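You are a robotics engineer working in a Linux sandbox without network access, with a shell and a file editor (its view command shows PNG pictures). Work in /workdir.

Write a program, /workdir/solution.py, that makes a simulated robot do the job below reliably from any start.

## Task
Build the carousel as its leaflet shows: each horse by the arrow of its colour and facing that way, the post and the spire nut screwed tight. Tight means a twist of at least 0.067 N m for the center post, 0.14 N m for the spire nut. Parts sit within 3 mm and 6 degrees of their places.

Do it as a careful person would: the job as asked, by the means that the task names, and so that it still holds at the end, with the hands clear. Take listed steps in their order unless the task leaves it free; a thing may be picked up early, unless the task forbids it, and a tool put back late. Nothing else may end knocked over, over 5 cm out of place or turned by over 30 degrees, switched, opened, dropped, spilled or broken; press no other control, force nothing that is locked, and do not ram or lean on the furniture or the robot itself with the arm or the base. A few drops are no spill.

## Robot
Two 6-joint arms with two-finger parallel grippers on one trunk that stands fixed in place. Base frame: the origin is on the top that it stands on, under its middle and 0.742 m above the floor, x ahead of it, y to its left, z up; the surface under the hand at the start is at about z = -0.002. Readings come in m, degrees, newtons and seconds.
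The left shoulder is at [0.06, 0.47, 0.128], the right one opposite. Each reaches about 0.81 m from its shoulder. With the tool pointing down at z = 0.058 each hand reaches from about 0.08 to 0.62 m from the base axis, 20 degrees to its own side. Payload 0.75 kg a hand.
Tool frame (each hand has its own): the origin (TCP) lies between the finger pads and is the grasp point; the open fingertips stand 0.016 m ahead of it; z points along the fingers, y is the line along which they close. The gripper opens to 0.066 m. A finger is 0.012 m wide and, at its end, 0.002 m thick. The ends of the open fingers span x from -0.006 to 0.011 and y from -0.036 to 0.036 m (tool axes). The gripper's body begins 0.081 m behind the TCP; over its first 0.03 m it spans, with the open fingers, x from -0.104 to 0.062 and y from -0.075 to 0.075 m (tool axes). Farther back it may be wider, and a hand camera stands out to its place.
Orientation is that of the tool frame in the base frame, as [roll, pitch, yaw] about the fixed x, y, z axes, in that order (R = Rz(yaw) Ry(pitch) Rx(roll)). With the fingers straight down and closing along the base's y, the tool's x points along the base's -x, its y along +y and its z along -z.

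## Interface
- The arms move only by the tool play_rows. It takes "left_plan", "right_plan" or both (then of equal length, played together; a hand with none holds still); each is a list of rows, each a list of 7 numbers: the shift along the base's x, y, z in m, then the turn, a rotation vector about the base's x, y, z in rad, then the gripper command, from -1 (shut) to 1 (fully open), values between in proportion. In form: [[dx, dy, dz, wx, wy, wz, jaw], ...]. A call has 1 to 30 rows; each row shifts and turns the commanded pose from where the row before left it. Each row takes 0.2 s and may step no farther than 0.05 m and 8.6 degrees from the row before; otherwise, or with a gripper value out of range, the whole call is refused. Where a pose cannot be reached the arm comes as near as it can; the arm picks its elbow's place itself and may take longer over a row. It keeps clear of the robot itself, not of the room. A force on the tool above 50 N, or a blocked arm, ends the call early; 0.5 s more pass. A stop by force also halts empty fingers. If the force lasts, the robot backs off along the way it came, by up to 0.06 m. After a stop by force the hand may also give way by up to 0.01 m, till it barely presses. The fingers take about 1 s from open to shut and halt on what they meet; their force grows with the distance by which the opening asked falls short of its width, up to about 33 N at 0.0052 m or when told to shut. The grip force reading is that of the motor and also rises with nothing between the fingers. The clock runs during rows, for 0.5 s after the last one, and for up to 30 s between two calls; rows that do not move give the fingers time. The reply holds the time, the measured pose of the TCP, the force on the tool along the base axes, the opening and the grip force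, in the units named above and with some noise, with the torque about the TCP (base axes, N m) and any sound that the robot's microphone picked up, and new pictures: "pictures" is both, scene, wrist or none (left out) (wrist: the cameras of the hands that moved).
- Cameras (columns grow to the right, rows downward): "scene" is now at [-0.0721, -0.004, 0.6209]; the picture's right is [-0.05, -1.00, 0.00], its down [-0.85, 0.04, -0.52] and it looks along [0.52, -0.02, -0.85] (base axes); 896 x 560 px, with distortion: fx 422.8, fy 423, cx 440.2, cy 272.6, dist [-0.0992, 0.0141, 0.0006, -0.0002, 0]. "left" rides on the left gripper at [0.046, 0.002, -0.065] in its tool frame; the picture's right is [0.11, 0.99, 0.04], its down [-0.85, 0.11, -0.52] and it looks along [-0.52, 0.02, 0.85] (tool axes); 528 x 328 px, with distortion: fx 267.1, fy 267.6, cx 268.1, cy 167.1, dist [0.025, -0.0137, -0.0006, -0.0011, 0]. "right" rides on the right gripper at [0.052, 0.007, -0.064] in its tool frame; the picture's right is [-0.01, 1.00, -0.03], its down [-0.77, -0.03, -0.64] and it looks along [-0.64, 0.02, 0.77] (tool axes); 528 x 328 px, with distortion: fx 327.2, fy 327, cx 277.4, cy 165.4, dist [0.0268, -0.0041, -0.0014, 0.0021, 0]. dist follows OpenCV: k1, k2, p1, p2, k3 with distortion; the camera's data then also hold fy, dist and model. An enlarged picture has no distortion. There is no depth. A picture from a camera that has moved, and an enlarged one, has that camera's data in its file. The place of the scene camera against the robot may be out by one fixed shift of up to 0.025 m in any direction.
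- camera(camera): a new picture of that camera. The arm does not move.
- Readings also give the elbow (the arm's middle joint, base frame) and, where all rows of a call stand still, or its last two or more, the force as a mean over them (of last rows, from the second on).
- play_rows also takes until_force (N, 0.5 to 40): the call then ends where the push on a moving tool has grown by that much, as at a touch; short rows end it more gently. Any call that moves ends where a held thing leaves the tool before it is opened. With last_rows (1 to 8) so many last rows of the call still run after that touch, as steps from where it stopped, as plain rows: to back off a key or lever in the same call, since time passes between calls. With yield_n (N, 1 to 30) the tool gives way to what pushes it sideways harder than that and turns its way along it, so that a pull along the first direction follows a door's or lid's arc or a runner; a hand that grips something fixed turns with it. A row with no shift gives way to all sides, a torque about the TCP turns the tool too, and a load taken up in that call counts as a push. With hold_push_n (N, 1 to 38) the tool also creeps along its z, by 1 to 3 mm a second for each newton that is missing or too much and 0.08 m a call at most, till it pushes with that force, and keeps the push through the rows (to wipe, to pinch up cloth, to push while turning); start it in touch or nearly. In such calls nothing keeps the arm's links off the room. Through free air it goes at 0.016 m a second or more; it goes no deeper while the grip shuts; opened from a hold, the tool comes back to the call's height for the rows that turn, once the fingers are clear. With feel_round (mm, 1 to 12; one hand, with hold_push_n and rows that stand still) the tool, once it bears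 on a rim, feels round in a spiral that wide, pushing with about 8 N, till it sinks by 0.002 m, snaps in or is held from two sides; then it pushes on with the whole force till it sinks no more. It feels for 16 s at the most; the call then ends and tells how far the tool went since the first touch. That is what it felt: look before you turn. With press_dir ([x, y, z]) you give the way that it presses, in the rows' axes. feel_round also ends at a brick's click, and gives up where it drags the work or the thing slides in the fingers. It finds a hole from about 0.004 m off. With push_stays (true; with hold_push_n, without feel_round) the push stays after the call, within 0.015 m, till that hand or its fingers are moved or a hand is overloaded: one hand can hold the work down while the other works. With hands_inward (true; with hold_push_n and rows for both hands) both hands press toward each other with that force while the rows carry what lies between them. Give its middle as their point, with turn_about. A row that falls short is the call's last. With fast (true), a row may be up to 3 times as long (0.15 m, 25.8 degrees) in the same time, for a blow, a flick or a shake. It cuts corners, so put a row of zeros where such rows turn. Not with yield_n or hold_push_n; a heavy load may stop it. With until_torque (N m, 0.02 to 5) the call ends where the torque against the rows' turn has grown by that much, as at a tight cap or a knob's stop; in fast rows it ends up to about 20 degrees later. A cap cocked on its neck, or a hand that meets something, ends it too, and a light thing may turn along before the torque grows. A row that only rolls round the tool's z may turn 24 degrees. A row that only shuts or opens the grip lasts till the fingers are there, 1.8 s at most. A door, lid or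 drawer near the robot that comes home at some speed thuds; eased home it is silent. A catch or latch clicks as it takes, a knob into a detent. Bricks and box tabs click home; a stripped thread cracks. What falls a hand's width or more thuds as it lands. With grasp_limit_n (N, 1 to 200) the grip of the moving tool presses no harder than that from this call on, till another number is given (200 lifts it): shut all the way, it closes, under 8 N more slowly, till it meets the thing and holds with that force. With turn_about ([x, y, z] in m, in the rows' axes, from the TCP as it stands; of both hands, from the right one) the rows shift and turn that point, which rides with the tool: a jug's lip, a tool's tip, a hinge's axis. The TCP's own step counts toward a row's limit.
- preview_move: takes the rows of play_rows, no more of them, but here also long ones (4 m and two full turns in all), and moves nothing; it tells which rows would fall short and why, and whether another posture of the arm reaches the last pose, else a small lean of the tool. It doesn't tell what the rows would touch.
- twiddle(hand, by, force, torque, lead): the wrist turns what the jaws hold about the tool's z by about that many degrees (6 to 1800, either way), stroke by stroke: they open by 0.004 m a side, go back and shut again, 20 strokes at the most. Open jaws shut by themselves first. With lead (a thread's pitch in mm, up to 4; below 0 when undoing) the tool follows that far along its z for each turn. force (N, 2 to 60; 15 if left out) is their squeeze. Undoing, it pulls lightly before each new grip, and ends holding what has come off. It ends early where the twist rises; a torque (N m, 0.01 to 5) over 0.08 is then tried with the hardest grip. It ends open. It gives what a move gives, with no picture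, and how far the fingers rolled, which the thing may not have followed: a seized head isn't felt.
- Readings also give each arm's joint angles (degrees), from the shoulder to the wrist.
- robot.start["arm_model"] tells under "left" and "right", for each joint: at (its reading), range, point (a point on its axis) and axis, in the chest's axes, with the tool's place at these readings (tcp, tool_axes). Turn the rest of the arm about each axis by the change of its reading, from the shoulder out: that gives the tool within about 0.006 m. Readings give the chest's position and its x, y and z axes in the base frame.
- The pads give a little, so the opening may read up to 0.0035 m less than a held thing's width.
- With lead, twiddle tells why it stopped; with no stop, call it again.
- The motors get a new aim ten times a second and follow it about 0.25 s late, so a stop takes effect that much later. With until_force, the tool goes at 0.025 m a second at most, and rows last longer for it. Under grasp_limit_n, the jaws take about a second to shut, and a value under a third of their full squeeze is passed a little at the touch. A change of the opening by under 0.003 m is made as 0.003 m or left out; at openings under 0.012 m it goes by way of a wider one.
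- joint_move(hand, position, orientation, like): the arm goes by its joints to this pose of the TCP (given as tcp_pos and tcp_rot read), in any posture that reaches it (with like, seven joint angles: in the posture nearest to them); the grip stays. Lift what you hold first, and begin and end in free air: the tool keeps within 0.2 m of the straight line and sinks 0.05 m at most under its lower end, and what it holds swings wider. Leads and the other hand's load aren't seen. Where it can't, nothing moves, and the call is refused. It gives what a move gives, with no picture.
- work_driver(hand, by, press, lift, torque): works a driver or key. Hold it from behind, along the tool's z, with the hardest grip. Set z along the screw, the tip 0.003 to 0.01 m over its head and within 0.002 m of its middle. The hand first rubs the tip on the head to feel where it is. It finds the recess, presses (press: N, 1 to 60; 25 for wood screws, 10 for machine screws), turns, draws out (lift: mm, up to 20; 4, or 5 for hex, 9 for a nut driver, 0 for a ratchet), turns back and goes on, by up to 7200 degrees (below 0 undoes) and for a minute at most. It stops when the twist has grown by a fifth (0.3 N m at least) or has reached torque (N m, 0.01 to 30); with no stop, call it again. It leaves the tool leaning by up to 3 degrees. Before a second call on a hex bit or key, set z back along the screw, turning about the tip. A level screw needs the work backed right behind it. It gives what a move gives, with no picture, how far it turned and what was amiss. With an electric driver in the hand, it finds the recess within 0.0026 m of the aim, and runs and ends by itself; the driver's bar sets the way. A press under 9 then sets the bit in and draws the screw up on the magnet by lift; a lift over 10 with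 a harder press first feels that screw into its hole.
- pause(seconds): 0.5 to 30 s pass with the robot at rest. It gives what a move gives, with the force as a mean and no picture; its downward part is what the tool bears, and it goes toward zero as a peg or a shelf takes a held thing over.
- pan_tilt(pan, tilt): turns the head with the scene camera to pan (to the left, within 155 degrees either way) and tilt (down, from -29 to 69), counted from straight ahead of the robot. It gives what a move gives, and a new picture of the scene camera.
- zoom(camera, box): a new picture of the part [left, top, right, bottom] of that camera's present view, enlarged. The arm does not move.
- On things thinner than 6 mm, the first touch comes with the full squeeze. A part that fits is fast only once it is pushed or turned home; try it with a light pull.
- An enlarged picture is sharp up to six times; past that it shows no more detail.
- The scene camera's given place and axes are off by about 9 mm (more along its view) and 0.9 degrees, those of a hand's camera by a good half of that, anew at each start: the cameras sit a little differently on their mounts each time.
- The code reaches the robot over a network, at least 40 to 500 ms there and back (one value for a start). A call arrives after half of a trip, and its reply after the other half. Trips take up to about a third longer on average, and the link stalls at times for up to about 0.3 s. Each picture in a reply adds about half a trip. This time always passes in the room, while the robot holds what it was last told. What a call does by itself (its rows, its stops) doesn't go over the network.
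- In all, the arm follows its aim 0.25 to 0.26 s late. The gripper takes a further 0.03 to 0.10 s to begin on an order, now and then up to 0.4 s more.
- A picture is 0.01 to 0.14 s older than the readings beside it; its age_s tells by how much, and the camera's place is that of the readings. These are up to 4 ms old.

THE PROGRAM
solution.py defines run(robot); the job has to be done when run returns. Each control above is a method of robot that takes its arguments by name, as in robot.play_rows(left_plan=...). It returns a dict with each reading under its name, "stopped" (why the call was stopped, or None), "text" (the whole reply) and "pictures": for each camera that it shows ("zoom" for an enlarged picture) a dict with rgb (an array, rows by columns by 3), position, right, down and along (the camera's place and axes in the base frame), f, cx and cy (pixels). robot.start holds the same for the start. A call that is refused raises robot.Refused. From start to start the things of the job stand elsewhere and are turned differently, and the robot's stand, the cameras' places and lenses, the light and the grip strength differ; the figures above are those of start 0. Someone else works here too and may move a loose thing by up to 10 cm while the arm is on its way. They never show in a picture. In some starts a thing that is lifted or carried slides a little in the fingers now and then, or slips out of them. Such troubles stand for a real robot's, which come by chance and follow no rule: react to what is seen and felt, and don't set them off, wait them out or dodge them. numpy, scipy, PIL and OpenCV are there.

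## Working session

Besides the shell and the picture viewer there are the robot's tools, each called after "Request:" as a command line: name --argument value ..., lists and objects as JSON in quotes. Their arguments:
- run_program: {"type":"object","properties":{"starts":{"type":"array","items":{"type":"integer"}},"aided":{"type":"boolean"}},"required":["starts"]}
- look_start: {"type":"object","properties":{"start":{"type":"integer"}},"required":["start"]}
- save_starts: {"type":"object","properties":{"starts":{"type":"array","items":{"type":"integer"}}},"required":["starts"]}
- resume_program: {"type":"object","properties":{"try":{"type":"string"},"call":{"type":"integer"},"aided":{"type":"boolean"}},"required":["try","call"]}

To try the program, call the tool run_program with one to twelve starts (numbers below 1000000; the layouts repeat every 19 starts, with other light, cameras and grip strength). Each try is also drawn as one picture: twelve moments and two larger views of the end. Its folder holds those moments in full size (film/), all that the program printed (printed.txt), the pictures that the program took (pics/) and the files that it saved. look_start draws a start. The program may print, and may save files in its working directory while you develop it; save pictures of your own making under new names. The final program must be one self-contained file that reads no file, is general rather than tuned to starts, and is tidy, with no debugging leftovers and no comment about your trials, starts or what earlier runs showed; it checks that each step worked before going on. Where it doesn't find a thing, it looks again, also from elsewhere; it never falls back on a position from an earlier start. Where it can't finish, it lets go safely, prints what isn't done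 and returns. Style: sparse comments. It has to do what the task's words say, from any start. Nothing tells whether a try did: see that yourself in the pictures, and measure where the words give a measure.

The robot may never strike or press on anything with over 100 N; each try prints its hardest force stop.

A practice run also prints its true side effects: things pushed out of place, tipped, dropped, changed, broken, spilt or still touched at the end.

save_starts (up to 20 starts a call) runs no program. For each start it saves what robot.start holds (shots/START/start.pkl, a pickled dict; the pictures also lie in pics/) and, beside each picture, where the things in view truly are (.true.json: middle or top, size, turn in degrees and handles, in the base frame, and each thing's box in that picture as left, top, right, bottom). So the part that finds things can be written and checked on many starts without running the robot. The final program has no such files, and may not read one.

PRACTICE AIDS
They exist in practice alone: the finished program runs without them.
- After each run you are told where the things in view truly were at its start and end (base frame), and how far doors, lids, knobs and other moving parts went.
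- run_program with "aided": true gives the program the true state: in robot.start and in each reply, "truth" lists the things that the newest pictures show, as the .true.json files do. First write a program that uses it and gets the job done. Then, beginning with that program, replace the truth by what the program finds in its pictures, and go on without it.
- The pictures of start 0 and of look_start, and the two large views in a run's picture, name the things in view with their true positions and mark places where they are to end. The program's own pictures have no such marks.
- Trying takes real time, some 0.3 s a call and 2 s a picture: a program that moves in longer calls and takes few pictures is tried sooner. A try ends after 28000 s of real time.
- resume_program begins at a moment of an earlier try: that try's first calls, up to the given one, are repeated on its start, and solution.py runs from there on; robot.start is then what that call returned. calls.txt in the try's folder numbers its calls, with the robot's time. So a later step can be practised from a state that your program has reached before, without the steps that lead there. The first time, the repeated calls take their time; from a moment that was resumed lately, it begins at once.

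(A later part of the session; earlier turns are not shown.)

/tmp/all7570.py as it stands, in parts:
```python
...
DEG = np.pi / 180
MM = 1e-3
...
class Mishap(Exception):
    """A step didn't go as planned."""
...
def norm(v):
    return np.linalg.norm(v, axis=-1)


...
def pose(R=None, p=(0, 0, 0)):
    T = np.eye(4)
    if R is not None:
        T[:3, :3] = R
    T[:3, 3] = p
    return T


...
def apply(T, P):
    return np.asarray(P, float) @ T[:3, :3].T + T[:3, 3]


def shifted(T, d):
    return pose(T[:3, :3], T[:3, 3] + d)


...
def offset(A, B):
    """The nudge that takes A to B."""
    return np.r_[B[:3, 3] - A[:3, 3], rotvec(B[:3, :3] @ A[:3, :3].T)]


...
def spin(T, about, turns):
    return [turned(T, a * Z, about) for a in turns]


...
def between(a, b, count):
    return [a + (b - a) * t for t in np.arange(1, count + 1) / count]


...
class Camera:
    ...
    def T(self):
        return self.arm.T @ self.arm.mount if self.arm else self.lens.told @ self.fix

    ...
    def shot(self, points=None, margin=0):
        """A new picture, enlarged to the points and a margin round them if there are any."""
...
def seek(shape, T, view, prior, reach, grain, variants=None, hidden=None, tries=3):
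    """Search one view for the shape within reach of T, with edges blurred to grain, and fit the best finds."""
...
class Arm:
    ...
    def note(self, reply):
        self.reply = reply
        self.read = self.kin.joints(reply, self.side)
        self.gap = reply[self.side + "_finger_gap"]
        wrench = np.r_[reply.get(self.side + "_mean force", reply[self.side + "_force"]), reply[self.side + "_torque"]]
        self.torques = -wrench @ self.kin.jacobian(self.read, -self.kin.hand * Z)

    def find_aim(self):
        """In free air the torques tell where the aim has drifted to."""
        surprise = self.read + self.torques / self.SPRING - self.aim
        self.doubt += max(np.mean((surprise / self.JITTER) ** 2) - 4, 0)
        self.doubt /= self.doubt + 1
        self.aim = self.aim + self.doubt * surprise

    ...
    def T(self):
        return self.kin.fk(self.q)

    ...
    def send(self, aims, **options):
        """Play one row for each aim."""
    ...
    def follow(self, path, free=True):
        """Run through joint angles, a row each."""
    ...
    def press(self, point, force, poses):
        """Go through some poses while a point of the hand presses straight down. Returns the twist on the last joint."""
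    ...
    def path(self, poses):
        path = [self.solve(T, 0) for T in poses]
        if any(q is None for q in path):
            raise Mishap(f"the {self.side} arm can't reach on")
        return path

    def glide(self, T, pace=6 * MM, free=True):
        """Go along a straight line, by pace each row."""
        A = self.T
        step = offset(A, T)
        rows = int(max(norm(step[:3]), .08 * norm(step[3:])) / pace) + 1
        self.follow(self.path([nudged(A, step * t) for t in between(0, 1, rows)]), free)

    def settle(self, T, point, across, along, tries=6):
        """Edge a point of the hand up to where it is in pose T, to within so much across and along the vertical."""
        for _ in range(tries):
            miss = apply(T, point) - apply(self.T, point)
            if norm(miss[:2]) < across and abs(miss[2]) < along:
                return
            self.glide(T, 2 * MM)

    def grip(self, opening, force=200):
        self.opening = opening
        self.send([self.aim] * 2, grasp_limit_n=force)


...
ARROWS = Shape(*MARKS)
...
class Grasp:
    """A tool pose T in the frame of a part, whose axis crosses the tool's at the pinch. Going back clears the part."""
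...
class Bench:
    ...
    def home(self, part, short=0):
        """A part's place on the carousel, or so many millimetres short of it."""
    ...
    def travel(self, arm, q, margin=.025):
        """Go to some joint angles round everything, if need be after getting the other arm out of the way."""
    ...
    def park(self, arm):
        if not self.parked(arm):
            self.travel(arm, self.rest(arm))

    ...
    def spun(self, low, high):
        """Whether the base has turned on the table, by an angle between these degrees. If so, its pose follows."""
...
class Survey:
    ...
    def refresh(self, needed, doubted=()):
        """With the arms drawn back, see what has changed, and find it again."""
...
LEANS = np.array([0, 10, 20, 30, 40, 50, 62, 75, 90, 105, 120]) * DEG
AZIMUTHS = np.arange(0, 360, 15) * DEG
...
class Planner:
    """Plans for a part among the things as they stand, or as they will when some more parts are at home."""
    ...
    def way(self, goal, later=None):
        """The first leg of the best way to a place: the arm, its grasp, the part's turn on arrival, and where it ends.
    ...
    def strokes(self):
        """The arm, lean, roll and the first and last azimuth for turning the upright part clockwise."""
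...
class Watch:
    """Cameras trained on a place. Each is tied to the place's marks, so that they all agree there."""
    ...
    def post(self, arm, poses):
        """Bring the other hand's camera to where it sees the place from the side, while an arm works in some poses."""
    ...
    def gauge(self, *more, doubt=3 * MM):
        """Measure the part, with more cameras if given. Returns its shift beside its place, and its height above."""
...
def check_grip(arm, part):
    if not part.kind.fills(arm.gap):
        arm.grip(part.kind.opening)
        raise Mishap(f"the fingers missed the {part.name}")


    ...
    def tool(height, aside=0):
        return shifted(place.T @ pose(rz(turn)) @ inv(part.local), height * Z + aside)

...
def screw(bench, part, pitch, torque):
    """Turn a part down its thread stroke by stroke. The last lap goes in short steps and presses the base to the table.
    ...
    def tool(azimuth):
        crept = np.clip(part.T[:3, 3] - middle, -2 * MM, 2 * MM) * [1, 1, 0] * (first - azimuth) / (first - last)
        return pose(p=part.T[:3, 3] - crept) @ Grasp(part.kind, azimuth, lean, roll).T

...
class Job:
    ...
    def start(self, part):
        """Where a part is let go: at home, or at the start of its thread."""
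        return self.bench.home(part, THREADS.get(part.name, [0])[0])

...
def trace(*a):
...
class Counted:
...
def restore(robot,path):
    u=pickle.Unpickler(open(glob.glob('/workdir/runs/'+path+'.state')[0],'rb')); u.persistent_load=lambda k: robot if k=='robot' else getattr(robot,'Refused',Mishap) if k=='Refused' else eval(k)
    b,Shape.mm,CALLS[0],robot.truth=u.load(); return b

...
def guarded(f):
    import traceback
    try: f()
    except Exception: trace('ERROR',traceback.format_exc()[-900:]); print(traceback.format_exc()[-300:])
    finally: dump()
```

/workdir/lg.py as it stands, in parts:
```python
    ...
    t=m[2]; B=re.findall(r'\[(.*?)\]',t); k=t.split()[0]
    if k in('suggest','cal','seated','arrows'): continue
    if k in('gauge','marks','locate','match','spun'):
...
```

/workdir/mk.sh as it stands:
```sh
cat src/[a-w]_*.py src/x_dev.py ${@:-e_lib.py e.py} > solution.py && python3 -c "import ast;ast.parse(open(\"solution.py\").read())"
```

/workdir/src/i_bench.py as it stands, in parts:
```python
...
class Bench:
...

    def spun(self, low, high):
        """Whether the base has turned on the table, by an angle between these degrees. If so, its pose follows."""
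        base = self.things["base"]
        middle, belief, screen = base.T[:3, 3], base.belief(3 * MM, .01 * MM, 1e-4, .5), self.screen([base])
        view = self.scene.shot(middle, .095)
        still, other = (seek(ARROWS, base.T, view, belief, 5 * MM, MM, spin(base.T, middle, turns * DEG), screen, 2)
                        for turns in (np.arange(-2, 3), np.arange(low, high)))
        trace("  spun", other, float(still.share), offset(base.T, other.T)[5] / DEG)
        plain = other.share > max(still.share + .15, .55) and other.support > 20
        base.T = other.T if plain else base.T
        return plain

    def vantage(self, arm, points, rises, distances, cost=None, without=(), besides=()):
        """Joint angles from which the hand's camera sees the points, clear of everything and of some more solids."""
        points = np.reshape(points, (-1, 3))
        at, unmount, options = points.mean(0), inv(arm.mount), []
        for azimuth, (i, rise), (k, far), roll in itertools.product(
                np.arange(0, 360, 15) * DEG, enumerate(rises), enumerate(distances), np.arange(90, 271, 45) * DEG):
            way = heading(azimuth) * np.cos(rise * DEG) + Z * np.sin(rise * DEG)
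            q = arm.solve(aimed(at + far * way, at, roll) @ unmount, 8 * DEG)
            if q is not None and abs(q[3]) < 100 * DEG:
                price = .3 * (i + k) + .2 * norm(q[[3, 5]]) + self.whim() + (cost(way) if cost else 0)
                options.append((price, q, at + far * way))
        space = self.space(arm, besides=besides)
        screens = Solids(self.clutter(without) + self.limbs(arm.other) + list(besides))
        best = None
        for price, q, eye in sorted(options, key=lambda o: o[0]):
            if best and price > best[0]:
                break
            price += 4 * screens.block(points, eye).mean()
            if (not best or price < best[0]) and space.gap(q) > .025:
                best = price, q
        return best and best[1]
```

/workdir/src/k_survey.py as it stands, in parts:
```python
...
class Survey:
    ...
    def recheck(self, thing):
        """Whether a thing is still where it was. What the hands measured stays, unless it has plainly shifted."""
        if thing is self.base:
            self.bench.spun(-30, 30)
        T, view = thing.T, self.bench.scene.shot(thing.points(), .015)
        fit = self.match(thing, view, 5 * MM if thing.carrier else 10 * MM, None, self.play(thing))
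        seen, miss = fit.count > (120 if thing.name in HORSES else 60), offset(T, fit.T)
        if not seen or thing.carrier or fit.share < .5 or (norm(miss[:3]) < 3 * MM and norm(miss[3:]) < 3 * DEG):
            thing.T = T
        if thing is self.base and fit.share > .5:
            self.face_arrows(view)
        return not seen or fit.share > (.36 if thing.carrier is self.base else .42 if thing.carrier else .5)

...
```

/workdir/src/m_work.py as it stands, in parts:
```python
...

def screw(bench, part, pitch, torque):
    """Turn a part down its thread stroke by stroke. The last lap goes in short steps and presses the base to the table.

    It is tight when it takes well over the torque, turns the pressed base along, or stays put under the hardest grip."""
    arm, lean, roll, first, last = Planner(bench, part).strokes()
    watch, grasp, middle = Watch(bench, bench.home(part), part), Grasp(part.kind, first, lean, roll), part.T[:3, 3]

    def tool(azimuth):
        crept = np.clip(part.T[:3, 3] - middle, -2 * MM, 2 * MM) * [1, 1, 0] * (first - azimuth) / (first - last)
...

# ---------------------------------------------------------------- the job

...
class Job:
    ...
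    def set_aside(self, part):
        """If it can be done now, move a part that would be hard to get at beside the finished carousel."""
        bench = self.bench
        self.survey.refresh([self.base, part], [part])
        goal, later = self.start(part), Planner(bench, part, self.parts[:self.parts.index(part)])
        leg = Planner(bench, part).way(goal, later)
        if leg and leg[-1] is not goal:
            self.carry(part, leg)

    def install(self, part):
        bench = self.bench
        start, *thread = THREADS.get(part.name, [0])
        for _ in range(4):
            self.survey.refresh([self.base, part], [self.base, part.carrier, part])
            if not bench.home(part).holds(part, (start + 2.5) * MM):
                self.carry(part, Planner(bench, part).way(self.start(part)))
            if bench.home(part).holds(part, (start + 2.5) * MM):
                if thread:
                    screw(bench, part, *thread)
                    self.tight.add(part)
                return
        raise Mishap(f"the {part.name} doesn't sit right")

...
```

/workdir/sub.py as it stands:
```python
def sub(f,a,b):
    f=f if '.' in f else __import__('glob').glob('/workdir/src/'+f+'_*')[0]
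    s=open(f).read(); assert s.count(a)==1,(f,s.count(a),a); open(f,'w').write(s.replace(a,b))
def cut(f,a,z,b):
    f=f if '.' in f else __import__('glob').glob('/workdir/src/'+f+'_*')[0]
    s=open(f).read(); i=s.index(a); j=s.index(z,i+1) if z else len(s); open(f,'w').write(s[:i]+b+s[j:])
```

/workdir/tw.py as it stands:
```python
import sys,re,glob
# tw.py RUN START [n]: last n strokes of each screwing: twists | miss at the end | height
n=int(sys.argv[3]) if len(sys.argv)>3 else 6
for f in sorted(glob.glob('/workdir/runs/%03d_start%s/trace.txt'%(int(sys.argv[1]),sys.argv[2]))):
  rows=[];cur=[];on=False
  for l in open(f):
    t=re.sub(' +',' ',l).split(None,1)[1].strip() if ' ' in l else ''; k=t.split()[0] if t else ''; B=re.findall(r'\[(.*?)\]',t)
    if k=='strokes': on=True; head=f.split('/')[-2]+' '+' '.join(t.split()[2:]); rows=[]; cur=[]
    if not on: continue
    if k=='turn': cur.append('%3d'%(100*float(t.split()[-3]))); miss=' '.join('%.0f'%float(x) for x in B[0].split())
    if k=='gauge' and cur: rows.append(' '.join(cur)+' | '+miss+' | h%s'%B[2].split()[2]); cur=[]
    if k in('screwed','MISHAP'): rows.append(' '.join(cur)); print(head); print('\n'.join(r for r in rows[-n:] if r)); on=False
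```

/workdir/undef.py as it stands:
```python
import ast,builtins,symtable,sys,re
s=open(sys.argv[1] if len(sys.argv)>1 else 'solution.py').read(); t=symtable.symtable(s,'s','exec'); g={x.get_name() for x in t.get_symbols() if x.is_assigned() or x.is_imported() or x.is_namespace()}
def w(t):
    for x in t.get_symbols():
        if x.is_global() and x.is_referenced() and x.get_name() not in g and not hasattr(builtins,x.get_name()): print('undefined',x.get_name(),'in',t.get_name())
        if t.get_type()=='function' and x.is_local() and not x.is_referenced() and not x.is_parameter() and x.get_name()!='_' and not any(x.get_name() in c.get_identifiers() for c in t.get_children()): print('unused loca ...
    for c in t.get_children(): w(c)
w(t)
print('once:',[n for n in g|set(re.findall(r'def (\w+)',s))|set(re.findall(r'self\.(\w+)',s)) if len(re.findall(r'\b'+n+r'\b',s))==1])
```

```bash
cd /workdir && cp e.py e_full.py && cat > e.py <<'E'
def run(robot):
    R=Counted(robot); j=restore(R,'035_start4/post'); guarded(lambda:go(j))
def go(j):
    bench=j.bench; part=bench.things['post']; j.survey.refresh([j.base,part],[j.base,part])
    prices=Planner(bench,part).prices(pose(p=part.T[:3,3]),-.01)
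    for li in (0,2):
        options=[(prices[side,i,roll,k-np.arange(count+1)].max()+6/count,side,LEANS[i],roll*np.pi,AZIMUTHS[k],AZIMUTHS[k]-AZIMUTHS[count]) for side,i,roll,k in np.argwhere(prices<10) for count in range(2,9) if i==li]
        price,side,lean,roll,first,last=min(options); arm=bench.arms[side]; trace('strokes',price,side,np.array([lean,roll,first,last])/DEG)
        bench.park(arm.other)
        grasp=Grasp(part.kind,first,lean,roll); tool=lambda a:pose(p=part.T[:3,3])@Grasp(part.kind,a,lean,roll).T
        arm.grip(part.kind.opening); bench.travel(arm,arm.path([tool(first)@grasp.back])[0]); arm.glide(tool(first),4*MM)
        stops=np.linspace(first,last,int((first-last)/(14*DEG))+1)
        for force in (None,5,0,0):
            arm.settle(tool(first),grasp.pinch,MM,1.5*MM)
            if force is not None: arm.grip(0)
            trace('force',force)
            for a,b in zip(stops,stops[1:]):
                sunk=(apply(arm.T,grasp.pinch)-apply(tool(a),grasp.pinch))*Z*(force==5)
                arm.press(grasp.pinch,force or 0,[shifted(tool(x),sunk) for x in between(a,b,3)])
                t=[]
                for _ in range(4): arm.send([arm.aim]); t.append(arm.torques[5])
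                trace('  turn',(apply(arm.T,grasp.pinch)-apply(tool(b),grasp.pinch))*1000,np.array(t),'%.3f'%np.mean(t),'gap %.1f'%(arm.gap*1000))
                if force is not None: bench.spun(-45,0)
            arm.grip(part.kind.opening)
            arm.follow(arm.path([tool(x) for x in between(last,first,int((first-last)/(8*DEG))+1)]))
        if li==0:
            r=bench.robot.twiddle(hand=arm.side,by=60,force=33,torque=.3); trace('TW',r['text'][:600]); arm.note(r); arm.aim=arm.read+arm.torques/arm.SPRING; arm.doubt=1e3
            arm.grip(part.kind.opening); arm.find_aim()
        arm.glide(arm.T@grasp.back,4*MM)
E
sh mk.sh
```

```text
(no output)
```

Request:
resume_program --try "035_start4" --call 386 --aided true

```text
start 4: the program ran to its end; ended at 1006 s after 181 calls; force stops 0; side effects: mb post is still touched; picture: runs/036_start4/film.png
truly, at the start (base frame, m): carousel base middle [0.175, -0.004, 0.03], turned -79.0 degrees; white carousel horse middle [-0.008, 0.284, 0.052], turned 33.0 degrees; blue carousel horse middle [-0.034, 0.323, 0.052], turned 33.0 degrees; yellow carousel horse middle [0.018, 0.245, 0.052], turned 33.0 degrees; black carousel horse middle [0.043, 0.206, 0.052], turned 33.0 degrees; pink carousel horse middle [0.069, 0.167, 0.052], turned 33.0 degrees; green carousel horse middle [0.095, 0.128, 0.052], turned 33.0 degrees; mirror drum middle [0.247, 0.197, 0.047], turned 56.0 degrees; ceiling disc middle [0.345, -0.417, 0.011], turned -92.0 degrees; striped canopy middle [0.212, -0.189, 0.017], turned -15.0 degrees; canopy collar middle [0.424, -0.252, 0.0], turned -41.0 degrees; center post middle [0.313, 0.12, 0.089], turned 76.0 degrees; spire nut middle [0.368, -0.106, 0.005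], turned -42.0 degrees; post holder middle [0.313, 0.12, 0.01], turned -82.0 degrees; carousel leaflet middle [0.497, 0.08, 0.121], turned -77.0 degrees; horse holder middle [0.029, 0.225, 0.004], turned -57.0 degrees
truly, at the end (base frame, m): carousel base middle [0.187, -0.015, 0.03], turned -89.0 degrees; white carousel horse middle [-0.008, 0.284, 0.052], turned 33.0 degrees; blue carousel horse middle [-0.034, 0.323, 0.052], turned 33.0 degrees; yellow carousel horse middle [0.018, 0.245, 0.052], turned 33.0 degrees; black carousel horse middle [0.043, 0.206, 0.052], turned 33.0 degrees; pink carousel horse middle [0.069, 0.167, 0.052], turned 33.0 degrees; green carousel horse middle [0.095, 0.128, 0.052], turned 33.0 degrees; mirror drum middle [0.247, 0.197, 0.047], turned 56.0 degrees; ceiling disc middle [0.345, -0.417, 0.011], turned -92.0 degrees; striped canopy middle [0.212, -0.189, 0.017], turned -15.0 degrees; canopy collar middle [0.424, -0.252, 0.0], turned -41.0 degrees; center post middle [0.179, -0.015, 0.142], turned -159.0 degrees; spire nut middle [0.368, -0.106, 0.005], turned -42.0 degrees; post holder middle [0.313, 0.12, 0.01], turned -82.0 degrees; horse holder middle [0.029, 0.225, 0.004], turned -57.0 degrees; carousel leaflet middle [0.497, 0.08, 0.121], turned -77.0 degrees
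  ~~~~~~~~~^^^^^^^^^^^^^^^^^^^^^^^^^^^^^^^^^^^^^^^^^^^
  File "solution.py", line 694, in send
    raise Mishap(f"the {self.side} arm was {reply['stopped']}")
<run_path>.Mishap: the right arm was stopped in row 6 (right hand): the held thing left the tool; the commanded pose is now the measured one
```

```bash
cd /workdir && grep -v "match\|arrows" runs/036_start4/trace.txt | awk '/spun/{printf " sp %s",$NF; next}{printf "\n%s",$0}' | cut -c1-260 | sed 's/  */ /g'
```

```text
 sp 0.07
c393 strokes 3.31 1 [ 0. 180. 60. -60.]
c400 force None
c405 turn [-0.62 -0.31 -0.69] [0.06 0. 0.02 0.03] 0.030 gap 29.0
c410 turn [-1.34 0.27 -1.51] [0.04 0.04 0.05 0.04] 0.044 gap 29.0
c415 turn [-0.38 0.08 -2.21] [0.04 0.05 0.04 0.02] 0.042 gap 29.0
c420 turn [-0.3 0.4 -2.57] [0.04 0.02 0.03 0.05] 0.036 gap 29.0
c425 turn [-0.06 0.86 -2.48] [ 0.04 0.07 -0.02 0.02] 0.027 gap 29.0
c430 turn [-0.07 1.18 -2.57] [0.05 0.05 0.03 0.09] 0.054 gap 29.0
c435 turn [ 0.83 0.98 -2.73] [0.05 0.02 0.03 0.05] 0.035 gap 29.0
c440 turn [ 0.05 1.21 -2.89] [ 0. -0.05 0.01 0.01] -0.005 gap 29.0
c446 force 5
c451 turn [-0.86 0.54 -1.91] [0.13 0.12 0.12 0.1 ] 0.115 gap 15.2 sp 0.06
c457 turn [-0.53 1.24 -3.28] [0.1 0.08 0.07 0.06] 0.076 gap 15.2 sp 0.05
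c466 turn [ 0.04 1.16 -5.09] [0.13 0.13 0.13 0.09] 0.123 gap 15.5 sp 0.05
c475 turn [ 0.14 1.13 -6.81] [0.07 0.07 0.14 0.09] 0.092 gap 15.5 sp 0.05
c484 turn [ 0.13 0.79 -8.26] [0.06 0.04 0.1 0.05] 0.066 gap 15.5 sp 0.05
c493 turn [-0.42 1.32 -8.93] [0.07 0.06 0.05 0.04] 0.052 gap 15.5 sp 0.04
c502 turn [-1.01 1.86 -9.57] [0.14 0.16 0.15 0.12] 0.141 gap 15.2 sp 0.05
c511 turn [-0.9 2.26 -9.79] [0.21 0.21 0.16 0.17] 0.187 gap 15.2 sp 0.05
c518 force 0
c523 turn [-0.78 0.21 -1.12] [0.15 0.2 0.1 0.13] 0.148 gap 15.2 sp 0.06
c532 turn [-0.89 0.42 -1.13] [0.19 0.15 0.17 0.15] 0.165 gap 15.2 sp -0.12
c541 turn [-1.26 0.21 -1.13] [0.22 0.2 0.17 0.15] 0.185 gap 15.5 sp -0.66
c550 turn [-1.81 0.54 -1.23] [0.13 0.11 0.16 0.11] 0.125 gap 15.5 sp -2.77
c559 turn [-2.56 1.36 -1.66] [0.1 0.13 0.16 0.11] 0.127 gap 15.0 sp -3.28
c565 turn [-2.78 2.19 -1.79] [0.03 0.03 0.07 0.08] 0.052 gap 14.0 sp -4.12
c567 REPLY stopped in row 6 (right hand): the held thing left the tool; the commanded pose is now the measured one
c567 ERROR ost recent call last):
 File "solution.py", line 2268, in guarded
 try: f()
 ~^^
 File "solution.py", line 2272, in <lambda>
 R=Counted(robot); j=restore(R,'035_start4/post'); guarded(lambda:go(j))
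 ~~^^^
 File "solution.py", line 2289, in go
 arm.press(grasp.pinch,force or 0,[shifted(tool(x),sunk) for x in between(a,b,3)])
 ~~~~~~~~~^^^^^^^^^^^^^^^^^^^^^^^^^^^^^^^^^^^^^^^^^^^^^^^^^^^^^^^^^^^^^^^^^^^^^^^^
 File "solution.py", line 746, in press
 self.send(aims[-1:] if twists else aims + aims[-1:])
 ~~~~~~~~~^^^^^^^^^^^^^^^^^^^^^^^^^^^^^^^^^^^^^^^^^^^
 File "solution.py", line 694, in send
 raise Mishap(f"the {self.side} arm was {reply['stopped']}")
<run_path>.Mishap: the right arm was stopped in row 6 (right hand): the held thing left the tool; the commanded pose is now the measured one
```

```bash
cd /workdir && cp e_full.py e.py && python3 - <<'E'
from sub import *
cut('i','    def spun(self','    def vantage','''    def track_base(self, low, high):
        """Follow the base, which may have crept and turned by between so many degrees. Returns the angle."""
        base = self.things["base"]
        T, belief, screen = base.T, base.belief(3 * MM, .01 * MM, 1e-4, .5), self.screen([base])
        view = self.scene.shot(T[:3, 3], .095)
        still, other = (seek(ARROWS, T, view, belief, 5 * MM, MM, spin(T, T[:3, 3], turns * DEG), screen, 2)
                        for turns in (np.arange(-2, 3), np.arange(low, high)))
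        fit = other if other.share > still.share + .15 else still
        trace("  spun", other, float(still.share), offset(T, fit.T)[5] / DEG)
        if fit.share > .55 and fit.support > 20:
            base.T = fit.T
        return offset(T, base.T)[5]

''')
sub('k','self.bench.spun(-30, 30)','self.bench.track_base(-30, 30)')
cut('m','def screw(bench','# ---------------------------------------------------------------- the job','''class Screwing:
    """Turns a part down its thread, stroke by stroke.

    It is tight when it takes well over the torque, turns the pressed base along, or stays put under the hardest grip."""

    def __init__(self, bench, part, pitch, torque):
        self.bench, self.part, self.pitch, self.torque = bench, part, pitch, torque
        self.arm, self.lean, self.roll, self.first, self.last = Planner(bench, part).strokes()
        self.grasp = Grasp(part.kind, self.first, self.lean, self.roll)
        self.middle = self.at = part.T[:3, 3]

    def tool(self, azimuth):
        """Over a stroke the hand leads the carousel a little way back to where it stood at first."""
        crept = np.clip(self.at - self.middle, -2 * MM, 2 * MM) * [1, 1, 0]
        at = self.at - crept * (self.first - azimuth) / (self.first - self.last)
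        return pose(p=at) @ Grasp(self.part.kind, azimuth, self.lean, self.roll).T

    def arc(self, a, b, step):
        return [self.tool(azimuth) for azimuth in between(a, b, int(abs(a - b) / step) + 1)]

    def turn(self, a, b, force):
        """The press holds the base, but takes from the grip of slipping pads, so it eases as they slide down."""
        arm, pinch = self.arm, self.grasp.pinch
        sunk = (apply(self.tool(a), pinch) - apply(arm.T, pinch))[2]
        force = np.interp(sunk, [3 * MM, 7 * MM], [force, 1])
        twist = arm.press(pinch, force, [shifted(T, -sunk * Z) for T in self.arc(a, b, 6.5 * DEG)])
        trace("  turn", (apply(arm.T, pinch) - apply(self.tool(b), pinch)) * 1000, "tw %.2f" % twist, "gap %.1f" % (arm.gap * 1000))
        check_grip(arm, self.part)
        return twist

    def last_stroke(self):
        """A stroke in short steps, which ends early if the part rolls toward the pads' edge. Returns whether it is tight."""
        stops = np.linspace(self.first, self.last, int((self.first - self.last) / (14 * DEG)) + 1)
        self.bench.track_base(-45, 15)
        for a, b in zip(stops, stops[1:]):
            if self.turn(a, b, 5) > self.torque + .14 or self.bench.track_base(-20, 0) < -6 * DEG:
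                return True
            if norm((apply(self.arm.T, self.grasp.pinch) - self.part.T[:3, 3])[:2]) > 3.5 * MM:
                trace("ROLLED", (apply(self.arm.T, self.grasp.pinch) - self.part.T[:3, 3]) @ self.arm.T[:3, :3] * 1000)
                break
        return False

    def run(self):
        bench, part, arm, grasp = self.bench, self.part, self.arm, self.grasp
        watch, lap = Watch(bench, bench.home(part), part), int(2 * np.pi / (self.first - self.last)) + 1
        watch.post(arm, [self.tool(azimuth) for azimuth in np.linspace(self.last, self.first, 4)])
        arm.grip(part.kind.opening)
        bench.travel(arm, arm.path([self.tool(self.first) @ grasp.back])[0])
        heights, tight = [watch.gauge(arm.camera)[1]], False
        arm.grasp, self.at = grasp, part.T[:3, 3]
        arm.glide(self.tool(self.first), 4 * MM)
        for _ in range(12 * lap):
            arm.settle(self.tool(self.first), grasp.pinch, MM, 1.5 * MM)
            arm.grip(0)
            check_grip(arm, part)
            if heights[-1] > 2.2 * MM:
                self.turn(self.first, self.last, 1)
            else:
                tight = self.last_stroke()
            arm.grip(part.kind.opening)
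            if tight:
                break
            arm.follow(arm.path(self.arc(self.reached, self.first, 8 * DEG)))
            heights.append(watch.gauge(doubt=MM)[1])
            self.at = part.T[:3, 3]
            if len(heights) > lap and heights[-lap - 1] - heights[-1] < .35 * self.pitch:
                break
        arm.glide(arm.T @ grasp.back, 4 * MM)
        arm.grasp = None
        trace("screwed", np.array(heights[-6:]) * 1000)
        if heights[-1] > 2.5 * MM:
            raise Mishap(f"the {part.name} doesn't run down its thread")


''')
E
```

```text
(no output)
```

```bash
cd /workdir && python3 - <<'E'
from sub import *
cut('m','        self.middle = self.at = part','# ---------------------------------------------------------------- the job','''        self.middle = self.axis = part.T[:3, 3]
        self.azimuth = self.first

    def tool(self, azimuth, leading=False):
        """A leading hand draws the carousel a little way back to where it stood at first."""
        crept = leading * np.clip(self.axis - self.middle, -2 * MM, 2 * MM) * [1, 1, 0]
        axis = self.axis - crept * (self.first - azimuth) / (self.first - self.last)
        return pose(p=axis) @ Grasp(self.part.kind, azimuth, self.lean, self.roll).T

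    def arc(self, to, step, leading=False):
        start, self.azimuth = self.azimuth, to
        return [self.tool(azimuth, leading) for azimuth in between(start, to, int(abs(to - start) / step) + 1)]

    def turn(self, to, force):
        """The press holds the base, but takes from the grip of slipping pads, so it eases as they slide down."""
        arm, pinch = self.arm, self.grasp.pinch
        sunk = (apply(self.tool(to), pinch) - apply(arm.T, pinch))[2]
        poses = [shifted(T, -sunk * Z) for T in self.arc(to, 6.5 * DEG, True)]
        twist = arm.press(pinch, np.interp(sunk, [3 * MM, 7 * MM], [force, 1]), poses)
        trace("  turn", (apply(arm.T, pinch) - apply(self.tool(to, True), pinch)) * 1000, "tw %.2f" % twist, "gap %.1f" % (arm.gap * 1000))
        check_grip(arm, self.part)
        return twist

    def tighten(self):
        """A stroke in short steps, cut short if the part rolls toward the pads' edge. Returns whether it is tight."""
        self.bench.track_base(-45, 15)
        for stop in between(self.first, self.last, int((self.first - self.last) / (14 * DEG))):
            if self.turn(stop, 5) > self.torque + .14 or self.bench.track_base(-20, 0) < -6 * DEG:
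                return True
            trace("  off", ((apply(self.arm.T, self.grasp.pinch) - self.part.T[:3, 3]) * [1, 1, 0]) @ self.arm.T[:3, :3] * 1000)
            if norm((apply(self.arm.T, self.grasp.pinch) - self.part.T[:3, 3])[:2]) > 3.5 * MM:
                break
        return False

    def run(self):
        bench, part, arm, grasp = self.bench, self.part, self.arm, self.grasp
        watch, lap = Watch(bench, bench.home(part), part), int(2 * np.pi / (self.first - self.last)) + 1
        watch.post(arm, [self.tool(azimuth) for azimuth in np.linspace(self.last, self.first, 4)])
        arm.grip(part.kind.opening)
        bench.travel(arm, arm.path([self.tool(self.first) @ grasp.back])[0])
        heights = [watch.gauge(arm.camera)[1]]
        arm.grasp, self.axis = grasp, part.T[:3, 3]
        arm.glide(self.tool(self.first), 4 * MM)
        while len(heights) <= lap or heights[-lap - 1] - heights[-1] > .35 * self.pitch:
            arm.settle(self.tool(self.first), grasp.pinch, MM, 1.5 * MM)
            arm.grip(0)
            check_grip(arm, part)
            if heights[-1] > 2.2 * MM:
                self.turn(self.last, 1)
            elif self.tighten():
                arm.grip(part.kind.opening)
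                break
            arm.grip(part.kind.opening)
            self.axis = part.T[:3, 3]
            arm.follow(arm.path(self.arc(self.first, 8 * DEG)))
            heights.append(watch.gauge(doubt=MM)[1])
            self.axis = part.T[:3, 3]
        arm.glide(arm.T @ grasp.back, 4 * MM)
        arm.grasp = None
        trace("screwed", np.array(heights[-6:]) * 1000)
        if heights[-1] > 2.5 * MM:
            raise Mishap(f"the {part.name} doesn't run down its thread")


''')
sub('m','screw(bench, part, *thread)','Screwing(bench, part, *thread).run()')
sub('m','''        self.survey.refresh([self.base, part], [part])
        goal, later = self.start(part), Planner(bench, part, self.parts[:self.parts.index(part)])
        leg = Planner(bench, part).way(goal, later)
''','''        self.survey.refresh([self.base], [part])
        goal, later = self.start(part), Planner(bench, part, self.parts[:self.parts.index(part)])
        leg = part.found and Planner(bench, part).way(goal, later)
''')
sub('lg.py',"'seated','arrows')","'seated','arrows','off')")
E
python3 undef.py | grep -v "unused local"; sh mk.sh
```

```text
once: ['clear_hands', '__getattr__', 'least_squares', 'fill_truth', 'Job', 'persistent_id', 'io', 'build']
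```

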